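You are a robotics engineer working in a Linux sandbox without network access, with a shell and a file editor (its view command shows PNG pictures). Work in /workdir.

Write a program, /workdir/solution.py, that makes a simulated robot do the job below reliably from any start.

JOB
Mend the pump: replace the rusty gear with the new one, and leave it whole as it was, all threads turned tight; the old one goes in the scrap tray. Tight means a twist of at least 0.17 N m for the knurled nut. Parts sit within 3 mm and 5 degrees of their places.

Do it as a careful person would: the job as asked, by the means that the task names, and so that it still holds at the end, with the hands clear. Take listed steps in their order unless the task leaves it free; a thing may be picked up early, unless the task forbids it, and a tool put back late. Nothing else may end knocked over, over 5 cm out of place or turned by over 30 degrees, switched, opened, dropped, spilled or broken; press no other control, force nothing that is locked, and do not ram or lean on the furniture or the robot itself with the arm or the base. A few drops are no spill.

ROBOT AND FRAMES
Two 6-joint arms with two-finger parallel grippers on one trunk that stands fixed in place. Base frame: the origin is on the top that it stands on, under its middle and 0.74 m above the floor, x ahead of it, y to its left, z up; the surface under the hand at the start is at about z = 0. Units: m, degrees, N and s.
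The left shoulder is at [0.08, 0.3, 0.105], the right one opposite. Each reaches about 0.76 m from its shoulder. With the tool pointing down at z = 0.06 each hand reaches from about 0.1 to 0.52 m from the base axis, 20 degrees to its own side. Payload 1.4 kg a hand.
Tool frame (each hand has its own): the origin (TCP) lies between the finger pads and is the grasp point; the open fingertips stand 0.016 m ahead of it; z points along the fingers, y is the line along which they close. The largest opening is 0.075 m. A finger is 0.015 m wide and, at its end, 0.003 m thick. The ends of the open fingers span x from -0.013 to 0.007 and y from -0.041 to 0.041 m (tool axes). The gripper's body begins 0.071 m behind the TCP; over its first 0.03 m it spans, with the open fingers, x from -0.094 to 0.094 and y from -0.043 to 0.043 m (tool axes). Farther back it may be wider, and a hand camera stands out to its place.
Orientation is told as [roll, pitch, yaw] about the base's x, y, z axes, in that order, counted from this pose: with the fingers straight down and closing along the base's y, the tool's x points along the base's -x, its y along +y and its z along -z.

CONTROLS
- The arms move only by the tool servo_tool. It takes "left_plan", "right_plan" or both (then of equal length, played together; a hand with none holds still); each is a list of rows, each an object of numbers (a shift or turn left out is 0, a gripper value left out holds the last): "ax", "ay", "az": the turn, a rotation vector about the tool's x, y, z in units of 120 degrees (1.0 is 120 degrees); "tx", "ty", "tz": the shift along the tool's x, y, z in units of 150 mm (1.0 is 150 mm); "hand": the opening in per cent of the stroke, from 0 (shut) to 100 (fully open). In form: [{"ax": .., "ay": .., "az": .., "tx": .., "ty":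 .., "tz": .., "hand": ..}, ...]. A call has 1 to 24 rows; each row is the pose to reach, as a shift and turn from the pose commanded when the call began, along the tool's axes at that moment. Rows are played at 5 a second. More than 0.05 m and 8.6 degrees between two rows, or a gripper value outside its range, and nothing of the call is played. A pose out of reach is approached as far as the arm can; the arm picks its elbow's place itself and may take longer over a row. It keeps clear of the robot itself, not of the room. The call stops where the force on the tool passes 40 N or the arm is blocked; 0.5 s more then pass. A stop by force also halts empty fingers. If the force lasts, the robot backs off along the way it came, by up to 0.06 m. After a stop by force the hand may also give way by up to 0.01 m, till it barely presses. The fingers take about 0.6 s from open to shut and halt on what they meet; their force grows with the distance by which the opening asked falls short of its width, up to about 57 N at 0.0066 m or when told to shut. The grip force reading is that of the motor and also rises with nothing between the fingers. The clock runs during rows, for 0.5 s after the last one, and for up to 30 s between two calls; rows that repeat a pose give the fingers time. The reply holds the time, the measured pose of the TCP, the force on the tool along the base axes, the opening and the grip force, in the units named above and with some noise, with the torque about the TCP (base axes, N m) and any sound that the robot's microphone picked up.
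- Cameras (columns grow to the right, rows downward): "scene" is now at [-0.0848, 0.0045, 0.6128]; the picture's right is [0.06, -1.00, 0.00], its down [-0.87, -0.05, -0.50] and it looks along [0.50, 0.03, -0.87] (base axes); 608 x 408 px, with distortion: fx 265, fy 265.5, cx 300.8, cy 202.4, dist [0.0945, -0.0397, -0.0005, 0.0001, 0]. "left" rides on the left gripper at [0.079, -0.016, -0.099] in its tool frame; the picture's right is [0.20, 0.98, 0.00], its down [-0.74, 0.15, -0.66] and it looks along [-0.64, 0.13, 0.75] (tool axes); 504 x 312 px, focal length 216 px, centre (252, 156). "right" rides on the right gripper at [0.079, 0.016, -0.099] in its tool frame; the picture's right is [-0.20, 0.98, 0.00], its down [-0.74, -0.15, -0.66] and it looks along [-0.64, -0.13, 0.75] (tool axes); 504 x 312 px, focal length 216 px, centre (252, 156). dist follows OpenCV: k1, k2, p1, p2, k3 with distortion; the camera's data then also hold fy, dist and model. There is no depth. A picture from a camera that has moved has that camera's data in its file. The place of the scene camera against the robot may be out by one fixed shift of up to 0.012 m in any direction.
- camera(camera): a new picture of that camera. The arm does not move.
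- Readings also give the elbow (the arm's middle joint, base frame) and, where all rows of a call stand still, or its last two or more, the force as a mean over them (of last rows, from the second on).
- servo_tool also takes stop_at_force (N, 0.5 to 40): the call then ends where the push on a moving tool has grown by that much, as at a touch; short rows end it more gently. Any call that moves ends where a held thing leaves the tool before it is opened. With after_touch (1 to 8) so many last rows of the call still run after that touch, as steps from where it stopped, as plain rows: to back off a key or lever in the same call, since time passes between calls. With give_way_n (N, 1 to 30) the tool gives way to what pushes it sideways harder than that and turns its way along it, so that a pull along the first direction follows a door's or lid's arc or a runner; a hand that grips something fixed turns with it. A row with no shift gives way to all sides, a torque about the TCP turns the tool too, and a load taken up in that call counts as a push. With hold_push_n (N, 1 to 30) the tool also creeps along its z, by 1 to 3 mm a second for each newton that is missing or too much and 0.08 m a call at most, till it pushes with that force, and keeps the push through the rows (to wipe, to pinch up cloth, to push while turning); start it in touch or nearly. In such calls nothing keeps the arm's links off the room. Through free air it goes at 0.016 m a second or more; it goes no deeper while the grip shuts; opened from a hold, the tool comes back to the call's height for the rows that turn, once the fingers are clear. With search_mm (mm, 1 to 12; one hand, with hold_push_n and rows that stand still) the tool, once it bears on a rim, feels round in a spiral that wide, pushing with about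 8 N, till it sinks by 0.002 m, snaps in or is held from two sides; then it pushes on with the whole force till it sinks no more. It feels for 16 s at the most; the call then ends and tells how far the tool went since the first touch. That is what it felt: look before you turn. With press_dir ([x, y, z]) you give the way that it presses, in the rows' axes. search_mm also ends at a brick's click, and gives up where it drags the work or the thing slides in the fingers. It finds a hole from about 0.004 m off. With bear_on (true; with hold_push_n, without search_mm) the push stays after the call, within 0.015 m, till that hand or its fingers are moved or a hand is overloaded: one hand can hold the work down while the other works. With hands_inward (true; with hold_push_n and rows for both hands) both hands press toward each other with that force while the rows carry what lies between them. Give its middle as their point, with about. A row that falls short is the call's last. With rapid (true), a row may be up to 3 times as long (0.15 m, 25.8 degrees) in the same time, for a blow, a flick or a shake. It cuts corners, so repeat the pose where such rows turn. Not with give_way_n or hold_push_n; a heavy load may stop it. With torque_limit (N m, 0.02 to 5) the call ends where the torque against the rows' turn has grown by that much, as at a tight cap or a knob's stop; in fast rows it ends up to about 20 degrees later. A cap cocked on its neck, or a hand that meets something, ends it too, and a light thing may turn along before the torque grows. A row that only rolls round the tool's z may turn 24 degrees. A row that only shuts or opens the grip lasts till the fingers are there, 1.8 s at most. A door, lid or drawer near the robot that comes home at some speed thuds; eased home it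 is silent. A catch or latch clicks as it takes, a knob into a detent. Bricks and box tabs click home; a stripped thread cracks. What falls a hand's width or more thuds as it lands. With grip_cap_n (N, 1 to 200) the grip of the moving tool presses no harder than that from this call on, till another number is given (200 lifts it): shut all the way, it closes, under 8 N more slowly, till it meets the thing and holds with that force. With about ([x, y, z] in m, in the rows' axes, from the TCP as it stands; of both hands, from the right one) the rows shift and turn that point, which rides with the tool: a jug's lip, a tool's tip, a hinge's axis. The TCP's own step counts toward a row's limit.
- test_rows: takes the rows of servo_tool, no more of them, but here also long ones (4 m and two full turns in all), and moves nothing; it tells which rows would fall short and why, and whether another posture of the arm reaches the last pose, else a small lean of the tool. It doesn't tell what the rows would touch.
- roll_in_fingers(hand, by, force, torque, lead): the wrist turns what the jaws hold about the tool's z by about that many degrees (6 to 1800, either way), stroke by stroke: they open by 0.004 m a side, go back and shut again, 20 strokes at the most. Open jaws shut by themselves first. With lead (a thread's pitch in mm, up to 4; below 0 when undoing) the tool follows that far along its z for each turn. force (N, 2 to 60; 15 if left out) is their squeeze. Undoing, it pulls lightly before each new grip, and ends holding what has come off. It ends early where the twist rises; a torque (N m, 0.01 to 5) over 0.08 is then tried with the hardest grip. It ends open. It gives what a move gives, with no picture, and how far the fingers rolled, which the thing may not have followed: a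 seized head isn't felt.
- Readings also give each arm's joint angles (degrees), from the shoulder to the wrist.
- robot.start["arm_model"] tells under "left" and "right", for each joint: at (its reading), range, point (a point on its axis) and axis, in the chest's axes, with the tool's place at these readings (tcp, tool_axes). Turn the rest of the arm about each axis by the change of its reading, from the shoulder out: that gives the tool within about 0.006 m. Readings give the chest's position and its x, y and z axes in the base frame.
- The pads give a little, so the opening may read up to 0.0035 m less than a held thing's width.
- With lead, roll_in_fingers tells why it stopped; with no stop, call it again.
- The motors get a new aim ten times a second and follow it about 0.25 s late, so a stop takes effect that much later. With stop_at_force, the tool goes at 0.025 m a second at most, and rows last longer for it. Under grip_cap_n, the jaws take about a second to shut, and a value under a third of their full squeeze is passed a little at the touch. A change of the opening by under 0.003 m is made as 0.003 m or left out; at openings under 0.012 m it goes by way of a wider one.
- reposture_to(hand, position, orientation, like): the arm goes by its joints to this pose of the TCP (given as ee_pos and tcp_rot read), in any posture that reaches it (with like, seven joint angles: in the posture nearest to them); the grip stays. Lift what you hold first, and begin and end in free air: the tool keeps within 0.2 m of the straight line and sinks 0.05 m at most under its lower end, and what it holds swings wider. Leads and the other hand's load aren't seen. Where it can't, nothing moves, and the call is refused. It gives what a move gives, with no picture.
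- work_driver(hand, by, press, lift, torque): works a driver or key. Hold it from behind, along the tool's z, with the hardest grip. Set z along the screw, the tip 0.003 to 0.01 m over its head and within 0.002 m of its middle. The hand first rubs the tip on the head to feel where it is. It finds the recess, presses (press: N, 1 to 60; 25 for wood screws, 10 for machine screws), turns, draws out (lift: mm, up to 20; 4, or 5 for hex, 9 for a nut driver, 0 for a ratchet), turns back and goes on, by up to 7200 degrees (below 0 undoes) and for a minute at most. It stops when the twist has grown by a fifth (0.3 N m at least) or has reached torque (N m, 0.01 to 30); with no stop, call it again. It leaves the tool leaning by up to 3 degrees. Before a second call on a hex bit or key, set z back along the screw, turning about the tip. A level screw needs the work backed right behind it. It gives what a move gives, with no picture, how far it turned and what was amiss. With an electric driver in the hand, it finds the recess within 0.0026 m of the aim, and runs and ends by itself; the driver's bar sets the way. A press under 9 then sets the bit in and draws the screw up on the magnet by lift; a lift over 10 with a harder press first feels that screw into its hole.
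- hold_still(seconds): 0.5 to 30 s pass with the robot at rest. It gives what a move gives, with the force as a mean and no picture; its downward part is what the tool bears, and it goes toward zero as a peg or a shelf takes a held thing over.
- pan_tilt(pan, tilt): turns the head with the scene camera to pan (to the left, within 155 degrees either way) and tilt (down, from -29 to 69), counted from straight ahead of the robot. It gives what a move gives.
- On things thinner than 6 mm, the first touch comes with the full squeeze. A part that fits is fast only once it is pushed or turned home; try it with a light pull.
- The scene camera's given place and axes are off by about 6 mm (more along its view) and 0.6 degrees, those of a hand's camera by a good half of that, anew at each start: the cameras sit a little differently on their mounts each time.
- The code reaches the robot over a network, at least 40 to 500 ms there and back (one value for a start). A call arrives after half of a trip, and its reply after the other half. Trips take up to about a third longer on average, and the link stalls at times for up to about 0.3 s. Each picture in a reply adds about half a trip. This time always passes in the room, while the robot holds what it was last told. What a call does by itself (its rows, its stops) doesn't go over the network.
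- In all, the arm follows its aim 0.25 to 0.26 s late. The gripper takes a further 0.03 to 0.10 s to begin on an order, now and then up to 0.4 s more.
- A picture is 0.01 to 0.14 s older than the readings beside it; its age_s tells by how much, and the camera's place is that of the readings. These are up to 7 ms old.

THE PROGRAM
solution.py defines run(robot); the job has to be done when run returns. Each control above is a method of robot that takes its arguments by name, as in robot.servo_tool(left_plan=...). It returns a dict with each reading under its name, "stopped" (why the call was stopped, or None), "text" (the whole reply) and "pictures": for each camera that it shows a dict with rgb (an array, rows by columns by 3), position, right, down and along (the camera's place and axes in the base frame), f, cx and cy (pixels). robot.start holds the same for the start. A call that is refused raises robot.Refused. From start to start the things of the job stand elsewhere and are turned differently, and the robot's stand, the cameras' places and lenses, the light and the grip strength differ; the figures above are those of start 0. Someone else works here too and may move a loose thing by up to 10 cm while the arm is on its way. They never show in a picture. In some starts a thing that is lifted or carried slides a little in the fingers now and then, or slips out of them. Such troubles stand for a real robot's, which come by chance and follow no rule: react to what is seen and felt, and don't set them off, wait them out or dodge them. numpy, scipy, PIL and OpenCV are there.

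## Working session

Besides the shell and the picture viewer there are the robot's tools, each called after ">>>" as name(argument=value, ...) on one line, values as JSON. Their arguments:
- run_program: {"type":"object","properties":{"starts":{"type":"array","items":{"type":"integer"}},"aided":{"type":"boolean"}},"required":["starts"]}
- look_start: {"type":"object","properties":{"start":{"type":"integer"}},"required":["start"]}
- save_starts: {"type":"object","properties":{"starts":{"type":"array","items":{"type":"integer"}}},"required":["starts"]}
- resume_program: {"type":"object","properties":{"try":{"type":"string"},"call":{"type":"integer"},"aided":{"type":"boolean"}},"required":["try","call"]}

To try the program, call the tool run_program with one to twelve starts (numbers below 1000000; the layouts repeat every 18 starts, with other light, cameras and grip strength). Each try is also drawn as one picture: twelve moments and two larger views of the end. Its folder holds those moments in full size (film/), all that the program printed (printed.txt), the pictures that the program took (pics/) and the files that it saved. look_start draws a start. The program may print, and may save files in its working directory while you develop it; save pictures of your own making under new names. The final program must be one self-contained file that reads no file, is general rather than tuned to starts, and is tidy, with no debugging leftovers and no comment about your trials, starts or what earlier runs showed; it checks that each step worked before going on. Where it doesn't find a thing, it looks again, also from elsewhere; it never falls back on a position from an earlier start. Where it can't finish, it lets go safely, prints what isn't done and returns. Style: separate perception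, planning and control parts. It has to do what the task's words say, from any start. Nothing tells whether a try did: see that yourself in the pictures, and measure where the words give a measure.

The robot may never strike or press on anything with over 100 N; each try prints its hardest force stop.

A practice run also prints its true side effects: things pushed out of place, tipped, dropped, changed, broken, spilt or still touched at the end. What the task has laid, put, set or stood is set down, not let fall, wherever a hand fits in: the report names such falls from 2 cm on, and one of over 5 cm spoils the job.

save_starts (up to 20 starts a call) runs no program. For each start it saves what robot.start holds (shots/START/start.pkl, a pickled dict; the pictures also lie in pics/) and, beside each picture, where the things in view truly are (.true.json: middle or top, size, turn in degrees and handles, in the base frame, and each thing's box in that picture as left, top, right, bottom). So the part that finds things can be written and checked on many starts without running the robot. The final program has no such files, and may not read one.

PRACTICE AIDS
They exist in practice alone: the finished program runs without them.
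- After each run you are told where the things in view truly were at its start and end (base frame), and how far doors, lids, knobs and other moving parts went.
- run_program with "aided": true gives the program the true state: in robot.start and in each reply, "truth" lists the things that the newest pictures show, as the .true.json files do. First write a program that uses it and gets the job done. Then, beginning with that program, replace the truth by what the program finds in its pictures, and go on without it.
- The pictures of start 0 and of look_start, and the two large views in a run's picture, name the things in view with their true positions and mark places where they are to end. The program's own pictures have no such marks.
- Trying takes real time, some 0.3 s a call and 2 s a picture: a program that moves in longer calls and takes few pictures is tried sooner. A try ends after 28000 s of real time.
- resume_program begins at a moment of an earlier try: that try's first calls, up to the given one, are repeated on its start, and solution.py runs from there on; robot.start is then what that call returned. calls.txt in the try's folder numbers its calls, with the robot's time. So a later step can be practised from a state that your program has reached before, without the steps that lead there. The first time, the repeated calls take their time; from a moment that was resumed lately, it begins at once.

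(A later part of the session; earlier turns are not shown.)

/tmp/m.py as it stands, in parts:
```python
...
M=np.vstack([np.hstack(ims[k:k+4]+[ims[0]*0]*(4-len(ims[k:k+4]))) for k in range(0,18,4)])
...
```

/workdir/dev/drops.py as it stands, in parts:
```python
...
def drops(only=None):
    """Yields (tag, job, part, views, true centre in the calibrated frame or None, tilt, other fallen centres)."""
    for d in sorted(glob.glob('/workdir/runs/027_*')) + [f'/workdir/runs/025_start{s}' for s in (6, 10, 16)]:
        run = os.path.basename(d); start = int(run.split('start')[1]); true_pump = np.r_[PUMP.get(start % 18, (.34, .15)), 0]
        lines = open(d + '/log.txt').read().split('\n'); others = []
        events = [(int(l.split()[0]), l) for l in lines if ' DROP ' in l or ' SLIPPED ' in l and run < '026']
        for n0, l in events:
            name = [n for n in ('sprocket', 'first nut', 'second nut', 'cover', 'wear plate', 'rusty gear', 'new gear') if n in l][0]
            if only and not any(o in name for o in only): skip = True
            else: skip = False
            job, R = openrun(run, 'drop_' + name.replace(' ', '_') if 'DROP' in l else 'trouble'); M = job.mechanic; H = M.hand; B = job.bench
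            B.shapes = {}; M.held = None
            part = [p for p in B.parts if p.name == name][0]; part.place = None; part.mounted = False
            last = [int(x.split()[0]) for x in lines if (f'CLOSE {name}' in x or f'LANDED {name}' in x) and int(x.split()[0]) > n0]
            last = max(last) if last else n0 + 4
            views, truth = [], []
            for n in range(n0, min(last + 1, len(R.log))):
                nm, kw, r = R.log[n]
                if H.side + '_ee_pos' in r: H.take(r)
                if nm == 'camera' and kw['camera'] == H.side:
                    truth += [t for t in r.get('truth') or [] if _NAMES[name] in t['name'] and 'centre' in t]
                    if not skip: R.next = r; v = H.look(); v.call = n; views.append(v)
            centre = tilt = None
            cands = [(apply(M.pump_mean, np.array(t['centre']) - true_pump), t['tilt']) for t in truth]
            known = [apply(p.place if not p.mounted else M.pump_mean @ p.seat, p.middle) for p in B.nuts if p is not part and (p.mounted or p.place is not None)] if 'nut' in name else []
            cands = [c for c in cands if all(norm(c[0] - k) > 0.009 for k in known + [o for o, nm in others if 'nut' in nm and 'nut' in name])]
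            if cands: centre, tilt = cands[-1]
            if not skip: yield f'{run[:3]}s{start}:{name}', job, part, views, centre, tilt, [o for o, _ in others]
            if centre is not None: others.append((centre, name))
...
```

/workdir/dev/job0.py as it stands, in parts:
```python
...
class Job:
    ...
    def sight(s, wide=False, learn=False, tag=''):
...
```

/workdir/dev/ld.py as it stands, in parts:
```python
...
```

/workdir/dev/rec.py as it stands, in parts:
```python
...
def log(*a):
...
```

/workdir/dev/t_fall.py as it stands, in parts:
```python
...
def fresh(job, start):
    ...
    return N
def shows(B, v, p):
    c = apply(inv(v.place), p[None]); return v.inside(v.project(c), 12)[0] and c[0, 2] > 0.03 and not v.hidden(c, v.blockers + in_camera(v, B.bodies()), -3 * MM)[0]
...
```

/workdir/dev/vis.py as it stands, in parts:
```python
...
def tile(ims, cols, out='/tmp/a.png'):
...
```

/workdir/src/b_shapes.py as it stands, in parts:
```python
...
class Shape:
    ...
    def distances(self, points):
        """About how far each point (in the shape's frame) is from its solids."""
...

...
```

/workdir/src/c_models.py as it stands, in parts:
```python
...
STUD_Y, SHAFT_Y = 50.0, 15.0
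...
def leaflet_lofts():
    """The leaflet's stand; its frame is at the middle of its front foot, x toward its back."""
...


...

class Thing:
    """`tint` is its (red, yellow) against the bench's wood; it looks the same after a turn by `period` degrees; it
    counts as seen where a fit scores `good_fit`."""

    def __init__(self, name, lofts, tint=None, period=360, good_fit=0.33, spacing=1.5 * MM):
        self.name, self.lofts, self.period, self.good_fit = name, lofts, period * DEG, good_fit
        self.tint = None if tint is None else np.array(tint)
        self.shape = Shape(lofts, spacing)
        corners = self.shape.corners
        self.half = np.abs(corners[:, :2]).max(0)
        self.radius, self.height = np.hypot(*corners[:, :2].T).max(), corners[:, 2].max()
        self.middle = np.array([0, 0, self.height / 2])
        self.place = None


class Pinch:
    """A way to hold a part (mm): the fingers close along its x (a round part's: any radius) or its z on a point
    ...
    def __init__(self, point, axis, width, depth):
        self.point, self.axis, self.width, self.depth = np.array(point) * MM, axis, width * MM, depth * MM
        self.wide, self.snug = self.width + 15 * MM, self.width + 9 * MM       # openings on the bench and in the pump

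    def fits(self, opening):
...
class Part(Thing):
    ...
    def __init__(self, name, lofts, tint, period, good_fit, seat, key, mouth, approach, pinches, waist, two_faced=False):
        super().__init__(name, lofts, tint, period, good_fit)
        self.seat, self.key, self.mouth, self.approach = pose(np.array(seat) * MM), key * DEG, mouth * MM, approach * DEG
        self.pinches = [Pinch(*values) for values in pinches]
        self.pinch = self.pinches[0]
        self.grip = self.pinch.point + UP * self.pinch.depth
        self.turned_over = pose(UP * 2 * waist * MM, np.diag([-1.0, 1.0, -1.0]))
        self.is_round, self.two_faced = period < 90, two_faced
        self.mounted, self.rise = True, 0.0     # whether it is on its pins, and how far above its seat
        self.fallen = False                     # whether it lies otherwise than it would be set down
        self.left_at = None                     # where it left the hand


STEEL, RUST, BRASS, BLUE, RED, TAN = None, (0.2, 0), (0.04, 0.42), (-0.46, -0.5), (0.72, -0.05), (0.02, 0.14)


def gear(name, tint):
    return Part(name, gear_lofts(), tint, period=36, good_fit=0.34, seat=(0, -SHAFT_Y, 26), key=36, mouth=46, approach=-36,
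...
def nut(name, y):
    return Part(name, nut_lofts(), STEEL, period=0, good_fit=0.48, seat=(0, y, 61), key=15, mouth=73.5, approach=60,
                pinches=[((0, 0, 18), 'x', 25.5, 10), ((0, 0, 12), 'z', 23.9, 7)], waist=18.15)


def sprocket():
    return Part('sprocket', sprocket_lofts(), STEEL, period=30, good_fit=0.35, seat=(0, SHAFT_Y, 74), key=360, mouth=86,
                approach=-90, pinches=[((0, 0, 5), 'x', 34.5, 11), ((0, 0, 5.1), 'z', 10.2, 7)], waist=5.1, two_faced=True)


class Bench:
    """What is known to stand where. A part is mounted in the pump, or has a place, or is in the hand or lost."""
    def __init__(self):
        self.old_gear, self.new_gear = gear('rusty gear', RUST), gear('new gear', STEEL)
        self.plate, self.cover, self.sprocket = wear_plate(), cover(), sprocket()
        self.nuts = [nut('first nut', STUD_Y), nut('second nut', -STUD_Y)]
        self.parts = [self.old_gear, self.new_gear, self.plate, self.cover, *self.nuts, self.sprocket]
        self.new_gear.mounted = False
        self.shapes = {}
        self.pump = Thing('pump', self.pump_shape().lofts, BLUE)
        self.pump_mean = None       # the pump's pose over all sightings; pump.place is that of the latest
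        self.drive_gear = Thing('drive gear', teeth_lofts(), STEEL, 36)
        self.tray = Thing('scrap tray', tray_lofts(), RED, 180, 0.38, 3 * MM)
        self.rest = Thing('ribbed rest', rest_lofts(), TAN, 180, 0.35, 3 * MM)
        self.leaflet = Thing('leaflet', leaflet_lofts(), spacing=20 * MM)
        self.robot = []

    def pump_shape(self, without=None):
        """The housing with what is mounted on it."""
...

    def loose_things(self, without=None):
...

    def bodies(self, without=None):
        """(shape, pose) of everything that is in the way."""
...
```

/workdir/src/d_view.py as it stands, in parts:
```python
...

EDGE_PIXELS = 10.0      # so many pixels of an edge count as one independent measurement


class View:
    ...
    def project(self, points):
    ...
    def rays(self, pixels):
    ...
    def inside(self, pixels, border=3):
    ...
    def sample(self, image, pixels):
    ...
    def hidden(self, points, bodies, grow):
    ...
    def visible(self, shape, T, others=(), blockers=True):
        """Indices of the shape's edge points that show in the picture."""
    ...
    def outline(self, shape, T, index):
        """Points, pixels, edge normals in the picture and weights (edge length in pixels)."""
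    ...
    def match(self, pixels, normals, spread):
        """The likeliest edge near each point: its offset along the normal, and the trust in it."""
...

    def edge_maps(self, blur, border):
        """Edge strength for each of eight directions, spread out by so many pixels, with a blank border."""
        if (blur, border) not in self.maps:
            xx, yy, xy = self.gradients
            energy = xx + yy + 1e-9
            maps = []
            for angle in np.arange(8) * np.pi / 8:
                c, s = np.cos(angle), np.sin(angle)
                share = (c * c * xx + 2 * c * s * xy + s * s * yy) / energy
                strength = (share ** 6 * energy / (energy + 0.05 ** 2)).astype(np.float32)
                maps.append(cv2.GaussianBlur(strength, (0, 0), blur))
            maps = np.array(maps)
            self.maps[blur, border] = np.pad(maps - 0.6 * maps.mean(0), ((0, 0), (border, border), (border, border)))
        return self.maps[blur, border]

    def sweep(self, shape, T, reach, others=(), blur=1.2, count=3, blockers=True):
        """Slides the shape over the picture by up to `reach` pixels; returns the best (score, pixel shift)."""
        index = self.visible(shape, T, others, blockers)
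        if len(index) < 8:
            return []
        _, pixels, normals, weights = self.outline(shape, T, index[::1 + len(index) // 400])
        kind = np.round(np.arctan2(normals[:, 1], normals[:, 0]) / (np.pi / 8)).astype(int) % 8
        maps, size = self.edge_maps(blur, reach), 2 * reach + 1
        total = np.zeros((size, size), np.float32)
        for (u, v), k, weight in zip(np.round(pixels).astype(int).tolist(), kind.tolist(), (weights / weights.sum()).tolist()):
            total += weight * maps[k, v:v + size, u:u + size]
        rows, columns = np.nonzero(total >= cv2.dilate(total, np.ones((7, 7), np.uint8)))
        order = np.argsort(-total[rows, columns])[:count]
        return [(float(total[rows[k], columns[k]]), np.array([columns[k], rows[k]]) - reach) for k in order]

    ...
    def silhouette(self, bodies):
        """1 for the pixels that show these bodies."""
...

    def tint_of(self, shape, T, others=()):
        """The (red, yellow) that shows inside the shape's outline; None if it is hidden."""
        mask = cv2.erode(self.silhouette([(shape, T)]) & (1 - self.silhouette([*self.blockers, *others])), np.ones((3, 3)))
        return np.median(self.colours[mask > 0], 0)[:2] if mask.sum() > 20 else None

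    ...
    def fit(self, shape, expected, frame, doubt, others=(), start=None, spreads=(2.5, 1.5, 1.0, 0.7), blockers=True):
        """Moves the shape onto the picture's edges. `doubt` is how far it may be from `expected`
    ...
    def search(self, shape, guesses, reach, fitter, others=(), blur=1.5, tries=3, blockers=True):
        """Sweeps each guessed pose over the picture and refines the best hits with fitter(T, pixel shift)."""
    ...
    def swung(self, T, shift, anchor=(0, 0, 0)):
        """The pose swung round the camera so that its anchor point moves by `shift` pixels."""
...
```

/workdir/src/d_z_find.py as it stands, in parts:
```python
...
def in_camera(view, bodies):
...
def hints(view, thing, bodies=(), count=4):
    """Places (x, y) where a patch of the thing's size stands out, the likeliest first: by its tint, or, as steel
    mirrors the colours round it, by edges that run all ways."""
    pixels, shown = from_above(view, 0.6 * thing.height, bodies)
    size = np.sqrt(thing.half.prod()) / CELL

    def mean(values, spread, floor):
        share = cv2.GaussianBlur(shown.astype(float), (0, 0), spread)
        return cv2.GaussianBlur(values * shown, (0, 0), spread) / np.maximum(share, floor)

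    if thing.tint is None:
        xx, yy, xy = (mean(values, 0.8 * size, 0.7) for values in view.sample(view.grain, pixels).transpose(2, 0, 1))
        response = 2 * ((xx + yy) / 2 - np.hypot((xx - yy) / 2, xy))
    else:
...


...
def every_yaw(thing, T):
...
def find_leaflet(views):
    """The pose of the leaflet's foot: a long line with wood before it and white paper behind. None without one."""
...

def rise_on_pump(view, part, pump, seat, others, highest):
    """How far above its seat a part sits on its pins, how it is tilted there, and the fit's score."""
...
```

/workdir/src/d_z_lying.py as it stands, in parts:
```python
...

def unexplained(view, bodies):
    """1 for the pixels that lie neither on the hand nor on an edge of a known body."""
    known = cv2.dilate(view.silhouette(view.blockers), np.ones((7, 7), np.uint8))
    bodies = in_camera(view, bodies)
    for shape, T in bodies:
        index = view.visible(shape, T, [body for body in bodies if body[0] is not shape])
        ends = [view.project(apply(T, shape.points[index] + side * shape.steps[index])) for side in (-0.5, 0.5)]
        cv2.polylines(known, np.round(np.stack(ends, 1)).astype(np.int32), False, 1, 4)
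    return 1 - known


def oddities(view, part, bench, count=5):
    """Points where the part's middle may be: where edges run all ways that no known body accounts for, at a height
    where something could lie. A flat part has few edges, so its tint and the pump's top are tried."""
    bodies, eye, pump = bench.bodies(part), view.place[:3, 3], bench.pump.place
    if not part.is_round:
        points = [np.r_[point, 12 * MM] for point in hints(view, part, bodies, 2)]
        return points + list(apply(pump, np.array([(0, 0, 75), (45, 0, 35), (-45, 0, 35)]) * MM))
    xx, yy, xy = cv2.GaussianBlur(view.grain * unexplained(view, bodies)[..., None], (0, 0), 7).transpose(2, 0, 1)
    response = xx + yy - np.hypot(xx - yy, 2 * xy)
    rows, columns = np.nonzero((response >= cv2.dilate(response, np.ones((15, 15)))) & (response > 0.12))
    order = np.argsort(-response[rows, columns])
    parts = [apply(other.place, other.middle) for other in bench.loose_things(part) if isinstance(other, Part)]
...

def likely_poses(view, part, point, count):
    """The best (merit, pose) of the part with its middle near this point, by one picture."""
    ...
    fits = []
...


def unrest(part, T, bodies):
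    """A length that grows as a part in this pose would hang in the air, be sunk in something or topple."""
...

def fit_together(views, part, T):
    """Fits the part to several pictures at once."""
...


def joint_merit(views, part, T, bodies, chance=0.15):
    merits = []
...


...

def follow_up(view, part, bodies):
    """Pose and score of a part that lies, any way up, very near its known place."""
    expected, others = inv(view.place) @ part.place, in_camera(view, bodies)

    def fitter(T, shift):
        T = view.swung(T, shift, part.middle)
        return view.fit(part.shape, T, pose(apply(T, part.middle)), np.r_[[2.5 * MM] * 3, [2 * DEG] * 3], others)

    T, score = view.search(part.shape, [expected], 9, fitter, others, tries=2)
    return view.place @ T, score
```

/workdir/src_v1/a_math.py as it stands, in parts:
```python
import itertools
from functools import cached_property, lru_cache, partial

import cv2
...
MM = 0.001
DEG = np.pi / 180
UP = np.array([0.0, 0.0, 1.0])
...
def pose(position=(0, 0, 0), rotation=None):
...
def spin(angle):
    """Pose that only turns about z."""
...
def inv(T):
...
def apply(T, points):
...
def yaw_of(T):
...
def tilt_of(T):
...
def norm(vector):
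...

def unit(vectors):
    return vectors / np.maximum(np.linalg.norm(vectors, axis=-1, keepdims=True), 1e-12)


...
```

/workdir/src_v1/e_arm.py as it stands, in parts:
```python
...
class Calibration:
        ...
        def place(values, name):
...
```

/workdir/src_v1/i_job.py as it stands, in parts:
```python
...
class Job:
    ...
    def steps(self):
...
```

```bash
cd /workdir && python3 - <<'E'
s=open('src/a_math.py').read()
s=s.replace("import itertools\n","import itertools\nfrom collections import Counter, namedtuple\n")
s=s.replace('''def unit(vectors):''','''def angle_between(first, second):
    return np.arccos(np.clip(first @ second, -1, 1))


def unit(vectors):''')
open('src/a_math.py','w').write(s)

s=open('src/d_view.py').read()
s=s.replace('''EDGE_PIXELS = 10.0      # so many pixels of an edge count as one independent measurement
''','''EDGE_PIXELS = 10.0      # so many pixels of an edge count as one independent measurement
FARTHEST = 60           # pixels by which a shape can be slid over the picture
''')
s=s.replace('''    def edge_maps(self, blur, border):
        """Edge strength for each of eight directions, spread out by so many pixels, with a blank border."""
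        if (blur, border) not in self.maps:''','''    def edge_maps(self, blur):
        """Edge strength for each of eight directions, spread out by so many pixels, with a blank border."""
        if blur not in self.maps:''')
s=s.replace('''            self.maps[blur, border] = np.pad(maps - 0.6 * maps.mean(0), ((0, 0), (border, border), (border, border)))
        return self.maps[blur, border]''','''            self.maps[blur] = np.pad(maps - 0.6 * maps.mean(0), ((0, 0), (FARTHEST, FARTHEST), (FARTHEST, FARTHEST)))
        return self.maps[blur]''')
s=s.replace('''        maps, size = self.edge_maps(blur, reach), 2 * reach + 1
''','''        reach = min(reach, FARTHEST)
        maps, size = self.edge_maps(blur)[:, FARTHEST - reach:, FARTHEST - reach:], 2 * reach + 1
''')
s=s.replace('''    def tint_of(self, shape, T, others=()):''','''    def tint_of(self, shape, T):''').replace("self.silhouette([*self.blockers, *others])","self.silhouette(self.blockers)")
open('src/d_view.py','w').write(s)

s=open('src/c_models.py').read()
s=s.replace("        self.tint = None if tint is None else np.array(tint)\n","        self.tint, self.is_steel = np.array(tint), tint == STEEL\n")
s=s.replace("def __init__(self, name, lofts, tint=None, period=360,","def __init__(self, name, lofts, tint, period=360,")
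s=s.replace('''STEEL, RUST, BRASS, BLUE, RED, TAN = None, (0.2, 0), (0.04, 0.42), (-0.46, -0.5), (0.72, -0.05), (0.02, 0.14)


''','')
s=s.replace('''class Thing:''','''STEEL, RUST, BRASS, BLUE = (-0.17, -0.22), (0.2, 0), (0.04, 0.42), (-0.46, -0.5)
RED, TAN, WHITE = (0.72, -0.05), (0.02, 0.14), (-0.18, -0.25)


class Thing:''')
s=s.replace("Thing('leaflet', leaflet_lofts(), spacing","Thing('leaflet', leaflet_lofts(), WHITE, spacing")
s=s.replace("pinches=[((0, 0, 18), 'x', 25.5, 10), ((0, 0, 12), 'z', 23.9, 7)], waist=18.15)","pinches=[((0, 0, 18), 'x', 25.5, 10), ((0, 0, 6), 'x', 17.4, 10), ((0, 0, 12), 'z', 23.9, 7)],\n                waist=18.15)")
s=s.replace("""                approach=-90, pinches=[((0, 0, 5), 'x', 34.5, 11), ((0, 0, 5.1), 'z', 10.2, 7)], waist=5.1, two_faced=True)""",
"""                approach=-90, pinches=[((0, 0, 5), 'x', 34.5, 11), ((0, 0, 5.1), 'z', 10.2, 7)], waist=5.1, two_faced=True)


SPROCKET_HUB = Pinch((0, 0, 8.6), 'x', 21.3, 14.6)      # the fingertips stand on the teeth, so they cannot slide down""")
s=s.replace("""        self.pinch = self.pinches[0]
        self.grip = self.pinch.point + UP * self.pinch.depth
""","""        self.pinch = self.pinches[0]
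""")
s=s.replace("""        self.wide, self.snug = self.width + 15 * MM, self.width + 9 * MM       # openings on the bench and in the pump
""","""        self.wide, self.snug = self.width + 15 * MM, self.width + 9 * MM       # openings with much and with little room
        self.tcp = self.point + UP * self.depth                                # for a tool that points straight down
""")
s=s.replace("""        self.fallen = False                     # whether it lies otherwise than it would be set down
        self.left_at = None                     # where it left the hand
""","""        self.fallen = False                     # whether it may lie otherwise than upright
        self.last_at = None                     # where its middle last was, while it has no place

    def lose(self, place):
        self.mounted, self.fallen, self.place, self.last_at = False, True, None, apply(place, self.middle)
""")
open('src/c_models.py','w').write(s)

s=open('src/d_z_find.py').read()
s=s.replace("    if thing.tint is None:","    if thing.is_steel:")
a=s.index('def rise_on_pump')
s=s[:a]+'''def rise_on_pump(view, part, bench, highest):
    """How far above its seat a part sits on its pins, how it is tilted there, and the fit's score."""
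    others, seat = in_camera(view, [(bench.pump_shape(part), bench.pump.place)]), inv(view.place) @ bench.pump.place @ part.seat
    seats = every_yaw(part, np.eye(4)) if part.is_round else [np.eye(4)]
    poses = [seat @ pose(UP * z) @ turned for z in np.arange(-1 * MM, highest, 0.8 * MM) for turned in seats]
    T = max(poses, key=lambda T: view.score(part.shape, T, view.visible(part.shape, T, others)))
    doubt = np.r_[0.25 * MM, 0.25 * MM, 2 * MM, 1 * DEG, 1 * DEG, 3 * DEG]
    T, score = view.fit(part.shape, T, T, doubt, others, spreads=(1.5, 1.0, 0.7))
    return (inv(seat) @ T)[2, 3], tilt_of(inv(seat) @ T), score


def drive_gear_yaw(view, bench):
    """How the drive gear is turned in the open pump, and the fit's score."""
    gear, pump = bench.drive_gear, inv(view.place) @ bench.pump.place
    others, doubt = [(bench.pump_shape(), pump)], np.r_[[0.3 * MM] * 3, 0.3 * DEG, 0.3 * DEG, 6 * DEG]
    guesses = [pump @ T for T in every_yaw(gear, pose([0, SHAFT_Y * MM, bench.new_gear.seat[2, 3]]))]
    T, score = max((view.fit(gear.shape, T, T, doubt, others) for T in guesses), key=lambda fit: fit[1])
    return yaw_of(inv(pump) @ T), score
'''
open('src/d_z_find.py','w').write(s)

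s=open('src/d_z_lying.py').read()
head=s[:s.index('def unexplained')]
def part(name, nxt): return s[s.index('def '+name):s.index('def '+nxt)]
s=head+'''def unexplained(view, bodies):
    """1 for the pixels that lie neither on the hand nor on an edge of a known body (these are in the camera)."""
    known = cv2.dilate(view.silhouette(view.blockers), np.ones((7, 7), np.uint8))
    for shape, T in bodies:
        index = view.visible(shape, T, [body for body in bodies if body[0] is not shape])
        ends = [view.project(apply(T, shape.points[index] + side * shape.steps[index])) for side in (-0.5, 0.5)]
        cv2.polylines(known, np.round(np.stack(ends, 1)).astype(np.int32), False, 1, 4)
    return (1 - known).astype(np.float32)


def merit(view, part, T, others=(), chance=0.15):
    """The length of the part's outline (T is in the camera) that has edges under it beyond what chance gives.
    Edges that known bodies account for count for little."""
    index = view.visible(part.shape, T, others)
    if len(index) < 8:
        return 0.0
    _, pixels, normals, weights = view.outline(part.shape, T, index)
    lengths = weights / part.shape.weights[index] * norm(T[:3, 3]) / view.focal[0]
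    return (view.match(pixels, normals, 0.8)[1] - chance) @ (lengths * (0.3 + 0.7 * view.sample(view.unexplained, pixels)))


'''+part('likely_poses','unrest')+part('unrest','fit_together')+part('fit_together','joint_merit')+'''def follow_up(view, part, bodies):
    """Pose and score of a part that lies, any way up, very near its known place."""
    expected, others = inv(view.place) @ part.place, in_camera(view, bodies)

    def fitter(T, shift):
        T = view.swung(T, shift, part.middle)
        return view.fit(part.shape, T, pose(apply(T, part.middle)), np.r_[[2.5 * MM] * 3, [2 * DEG] * 3], others)

    T, score = view.search(part.shape, [expected], 9, fitter, others, tries=2)
    return view.place @ T, score


class Hunt:
    """The latest pictures taken in search of one part, and what they tell together."""

    def __init__(self, part, bench):
        self.part, self.bench, self.bodies = part, bench, bench.bodies(part)
        self.views = []
        self.ruled_out = [apply(other.place, other.middle) for other in bench.loose_things(part) if isinstance(other, Part)]

    def add(self, view):
        """Takes in a picture, and maps where edges run all ways in it that no known body accounts for."""
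        view.others = in_camera(view, self.bench.bodies(self.part))
        view.unexplained = unexplained(view, view.others)
        xx, yy, xy = cv2.GaussianBlur(view.grain * view.unexplained[..., None], (0, 0), 7).transpose(2, 0, 1)
        view.oddness = xx + yy - np.hypot(xx - yy, 2 * xy)
        self.views = self.views[-5:] + [view]

    def showing(self, point):
        """The pictures that show this point, the nearest last."""
        def shows(view):
            seen = apply(inv(view.place), [point + UP * 6 * MM])
            return (0.03 < seen[0, 2] and norm(seen) < 0.42 and view.inside(view.project(seen), 10)[0]
                    and not view.hidden(seen, view.blockers + view.others, -3 * MM)[0])

        return sorted(filter(shows, self.views), key=lambda view: -norm(view.place[:3, 3] - point))

    def height_over_things(self, point):
        return min(point[2], *(shape.distances(apply(inv(T), [point]))[0] for shape, T in self.bodies))

    def odd_points(self, view):
        """Points behind the odd spots of a picture at which a small thing could lie."""
        eye = view.place[:3, 3]
        rows, columns = np.nonzero((view.oddness >= cv2.dilate(view.oddness, np.ones((15, 15)))) & (view.oddness > 0.12))
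        order = np.argsort(-view.oddness[rows, columns])[:16]
        points = [eye + ray * (z - eye[2]) / ray[2] for ray in view.rays(np.c_[columns, rows][order]) @ view.place[:3, :3].T
                  for z in np.array([12, 24, 38, 55, 70, 85]) * MM if ray[2] < -0.2]
        return [point for point in points if -2 * MM < self.height_over_things(point) < 20 * MM and view in self.showing(point)]

    def oddness(self, point):
        values = [view.sample(view.oddness, view.project(apply(inv(view.place), [point])))[0] for view in self.showing(point)]
        return np.exp(np.mean(np.log(np.maximum(values + [0.1], 0.02))))

    def leads(self, count):
        """Points where the part's middle may be, the likeliest first. A flat part has few edges, so its tint and the
        pump's top are tried."""
        view = self.views[-1]
        if self.part.is_round:
            points = sorted((point for view in self.views[-3:] for point in self.odd_points(view)), key=self.oddness, reverse=True)
        else:
            points = [np.r_[point, 12 * MM] for point in hints(view, self.part, self.bodies, 2)]
            points += list(apply(self.bench.pump.place, np.array([(0, 0, 75), (45, 0, 35), (-45, 0, 35)]) * MM))
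        tried = []
        for point in points:
            if len(tried) < count and all(norm(point - other) > 16 * MM for other in self.ruled_out + tried):
                tried.append(point)
                yield point

    def joint_merit(self, views, T, chance=0.15):
        part, merits = self.part, []
        for view in views:
            seen = inv(view.place) @ T
            seen, _ = view.fit(part.shape, seen, seen @ pose(part.middle), np.r_[[0.7 * MM] * 3, [1 * DEG] * 3], view.others,
                               spreads=(1.2, 0.8))
            merits.append(merit(view, part, seen, view.others, chance))
        return np.mean(merits) - unrest(part, T, self.bodies)

    def worth(self, views, T):
        """Over 1 where the pictures leave no doubt that the part is in this pose."""
        part = self.part
        tints = [tint for view in views if (tint := view.tint_of(part.shape, inv(view.place) @ T)) is not None]
        if not tints or self.height_over_things(apply(T, part.middle)) < -4 * MM:
            return 0.0
        return self.joint_merit(views, T) / (2.6 * part.radius) * (1 if norm(np.median(tints, 0) - part.tint) < 0.21 else 0.4)

    def identify(self, point):
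        """Worth and pose of the part near this point."""
        part, views = self.part, self.showing(point)[-3:]
        poses = [fit_together(views, part, T) for view in views[-2:] for _, T in likely_poses(view, part, point, 7)]
        if not poses:
            return 0.0, pose(point)
        poses.sort(key=lambda T: -self.joint_merit(views, T))
        if part.two_faced:
            T = poses[0] if poses[0][2, 2] > 0 else poses[0] @ part.turned_over
        else:
            rivals = [fit_together(views, part, T @ spin(yaw) @ part.turned_over) for T in poses[:2] for yaw in (0, np.pi)]
            T = max(poses[:2] + rivals, key=lambda T: self.joint_merit(views, T, 0.35))
        return self.worth(views, T), T
'''
open('src/d_z_lying.py','w').write(s)
E
python3 - <<'E'
s=open('/workdir/dev/t_fall.py').read()
a=s.index('def shows(')
s=s[:a]+'''def sight(B, M, v):
    T, score = v.fit(B.pump_shape(), inv(v.place) @ M.pump_mean, v.tool, np.r_[[1.5 * MM] * 3, [0.4 * DEG] * 3])
    B.pump.place = v.place @ T if score > 0.42 else M.pump_mean
if sys.argv[0].endswith('t_fall.py'):
  for tag, job, part, views, centre, tilt, others in drops(sys.argv[1:]):
    if centre is None: continue
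    B = fresh(job, int(tag.split(':')[0][4:])); part = [p for p in B.parts if p.name == part.name][0]; t0 = time.time()
    line = f'{tag:19s} t{tilt:3d} '; h = Hunt(part, B); h.ruled_out += others
    for v in views[:4]: sight(B, job.mechanic, v); h.add(v)
    for p in h.leads(4):
        if any(norm(p - o) < 0.035 for o in others): line += ' o'; continue
        w, T = h.identify(p); q = apply(T, part.middle)
        line += f' {"T" if norm(q - centre) < 0.015 else "F"}{len(h.showing(p))}:{w:.2f}'
        if w > 0.6 and norm(q - centre) > 0.015: line += str(np.round(apply(inv(B.pump.place), q) / MM).astype(int))
    for v in views[4:]: sight(B, job.mechanic, v); h.add(v)
    w, T = h.identify(centre + np.array([4, -4, 4]) * MM)
    print(line, f'=> {w:.2f} t{tilt_of(T) / DEG:.0f} e{norm(apply(T, part.middle) - centre) / MM:.0f} {time.time() - t0:.0f}s', flush=True)
'''
open('/workdir/dev/t_fall.py','w').write(s)
E
cd /workdir; dev/build.sh dev/m.py; export OMP_NUM_THREADS=1; (python3 dev/t_fall.py nut cover plate > /tmp/o1 2>&1 &  python3 dev/t_fall.py gear sprocket > /tmp/o2 2>&1; wait); sort -t: -k2 /tmp/o1 /tmp/o2
```

```text
027s29:cover        t  0  T2:2.25 o F4:0.15 F4:0.15 => 2.93 t2 e2 13s
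027s33:cover        t  0  T3:2.43 F4:0.00 F4:0.19 o => 2.99 t1 e1 14s
027s32:cover        t  0  T4:0.98 T4:0.93 T4:0.74 => 0.98 t2 e1 15s
027s18:cover        t  0  T4:1.09 T4:1.08 F4:0.03 => 1.09 t1 e1 13s
027s22:cover        t  0  T4:1.13 T4:1.13 T4:1.13 => 1.13 t1 e2 13s
027s26:cover        t  0  T4:1.17 F4:0.08 T4:1.16 => 1.16 t2 e2 13s
027s34:cover        t 19  T2:2.19 o F4:0.11 F4:-0.01 => 2.78 t21 e1 12s
027s27:cover        t 19  T3:1.64 F4:0.03 F4:0.04 o => 1.81 t18 e3 13s
027s32:first nut    t  0  F3:0.09 T3:3.07 F3:0.12 F3:-0.15 => 2.95 t0 e2 8s
027s35:first nut    t  0  T3:3.11 F3:0.18 F3:0.07 F1:1.48[ 169 -218   44] => 3.17 t0 e1 6s
027s18:first nut    t 84  F3:0.46 F3:0.05 F3:0.06 F2:0.25 => 1.69 t85 e3 6s
027s34:first nut    t 90  F2:0.49 T2:2.57 F3:-0.04 o => 2.36 t91 e2 5s
027s26:first nut    t 90  F3:0.44 F3:0.23 F2:0.01 F4:0.77[164 -25  26] => 2.22 t92 e4 6s
027s29:first nut    t 90  F4:0.66[170   6  69] T2:1.93 F4:0.21 F3:0.10 => 1.85 t90 e4 6s
027s33:first nut    t 90  T4:1.21 o F3:0.51 o => 1.09 t89 e3 5s
027s27:first nut    t160  F3:0.19 F3:-0.08 o F2:1.98[218 -56  91] => 2.24 t161 e1 5s
025s10:first nut    t180  F1:1.82[-222  119   80] F1:0.03 T1:2.74 F1:0.07 => 2.78 t176 e5 2s
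027s22:first nut    t180  F2:0.29 F3:0.00 F2:2.11[227 -41  92] T4:2.41 => 1.79 t173 e3 6s
027s29:new gear     t  0  T4:3.26 F3:-0.08 F3:0.12 F4:0.46 => 3.26 t1 e3 16s
027s34:new gear     t 90  T3:1.62 F4:-0.13 F2:1.11[ 196 -127   88] o => 2.23 t87 e2 15s
027s33:new gear     t127  T3:2.17 o F3:0.49 F1:2.68[ 214 -139   90] => 2.57 t127 e4 11s
027s34:rusty gear   t 84  F3:0.13 F3:0.24 T4:1.78 F4:-0.01 => 1.75 t84 e2 19s
027s33:rusty gear   t 90  F4:0.32 F2:0.64[   6 -268   18] T2:2.73 F4:0.35 => 1.86 t89 e4 16s
027s29:rusty gear   t101  F4:-0.01 F2:0.21 F4:0.38 T4:1.00 => 1.89 t100 e1 16s
027s27:second nut   t  0  F3:-0.11 o F3:0.18 F2:1.17[221 -56  89] => 2.10 t9 e2 5s
027s18:second nut   t  0  F4:0.43 F4:0.21 F4:0.02 F4:0.57 => 1.63 t1 e2 6s
027s22:second nut   t 33  F2:1.46[220 -17  68] F3:-0.14 F3:0.23 F1:0.05 => 2.72 t32 e3 5s
027s26:second nut   t158  F3:0.12 T3:1.98 T3:1.98 F3:0.18 => 1.77 t160 e1 6s
027s32:second nut   t180  F3:0.08 F3:-0.17 F3:0.04 o => 3.07 t177 e1 6s
025s6:sprocket      t153  F2:-0.78 F2:0.61[146  58  33] F1:0.41 F2:0.40 => 0.02 t56 e10 5s
027s20:sprocket     t  0  F3:-0.14 T3:2.42 F2:-0.08 T3:2.41 => 1.74 t1 e2 6s
027s18:sprocket     t  0  F3:0.15 F3:0.09 F3:0.01 F3:0.00 => 1.79 t2 e2 6s
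027s27:sprocket     t  0  F3:0.15 F3:0.46 F3:0.09 T3:1.88 => 1.79 t3 e1 6s
027s26:sprocket     t  0  F3:0.20 T3:2.38 F3:0.23 F3:0.47 => 1.75 t1 e2 6s
027s29:sprocket     t  0  T3:1.96 F2:-0.23 F3:0.20 F3:0.02 => 1.53 t1 e1 6s
027s34:sprocket     t 13  F3:0.03 F3:-0.01 F3:-0.38 T3:2.02 => 1.99 t13 e2 7s
027s21:sprocket     t 18  F3:0.13 F4:0.69[193 -68   8] F3:0.07 F1:0.96[-221  118   32] => 0.11 t86 e24 5s
027s22:sprocket     t 24  F2:0.16 F2:0.21 F3:-1.02 T4:1.38 => 1.55 t24 e2 6s
025s16:sprocket     t 49  F1:0.05 F1:0.87[201 -87  88] F2:0.01 F1:0.48 => 0.91 t50 e1 4s
027s32:sprocket     t 90  F4:0.45 T4:0.91 F4:0.81[193  29  39] F4:0.55 => 0.89 t90 e3 6s
027s35:sprocket     t180  F4:-0.16 T3:2.00 T3:2.00 F3:0.10 => 1.40 t4 e2 8s
027s33:sprocket     t180  o T3:2.83 T3:2.82 F2:-0.14 => 2.26 t1 e2 5s
027s34:wear plate   t 10  T4:1.65 o F4:0.03 F4:-0.01 => 1.71 t10 e2 7s
027s29:wear plate   t166  T2:1.23 o F4:0.05 F4:0.01 => 1.31 t16 e1 7s
027s33:wear plate   t180  T3:2.06 F4:0.33 F4:-0.01 F4:0.13 => 1.99 t2 e3 10s
```

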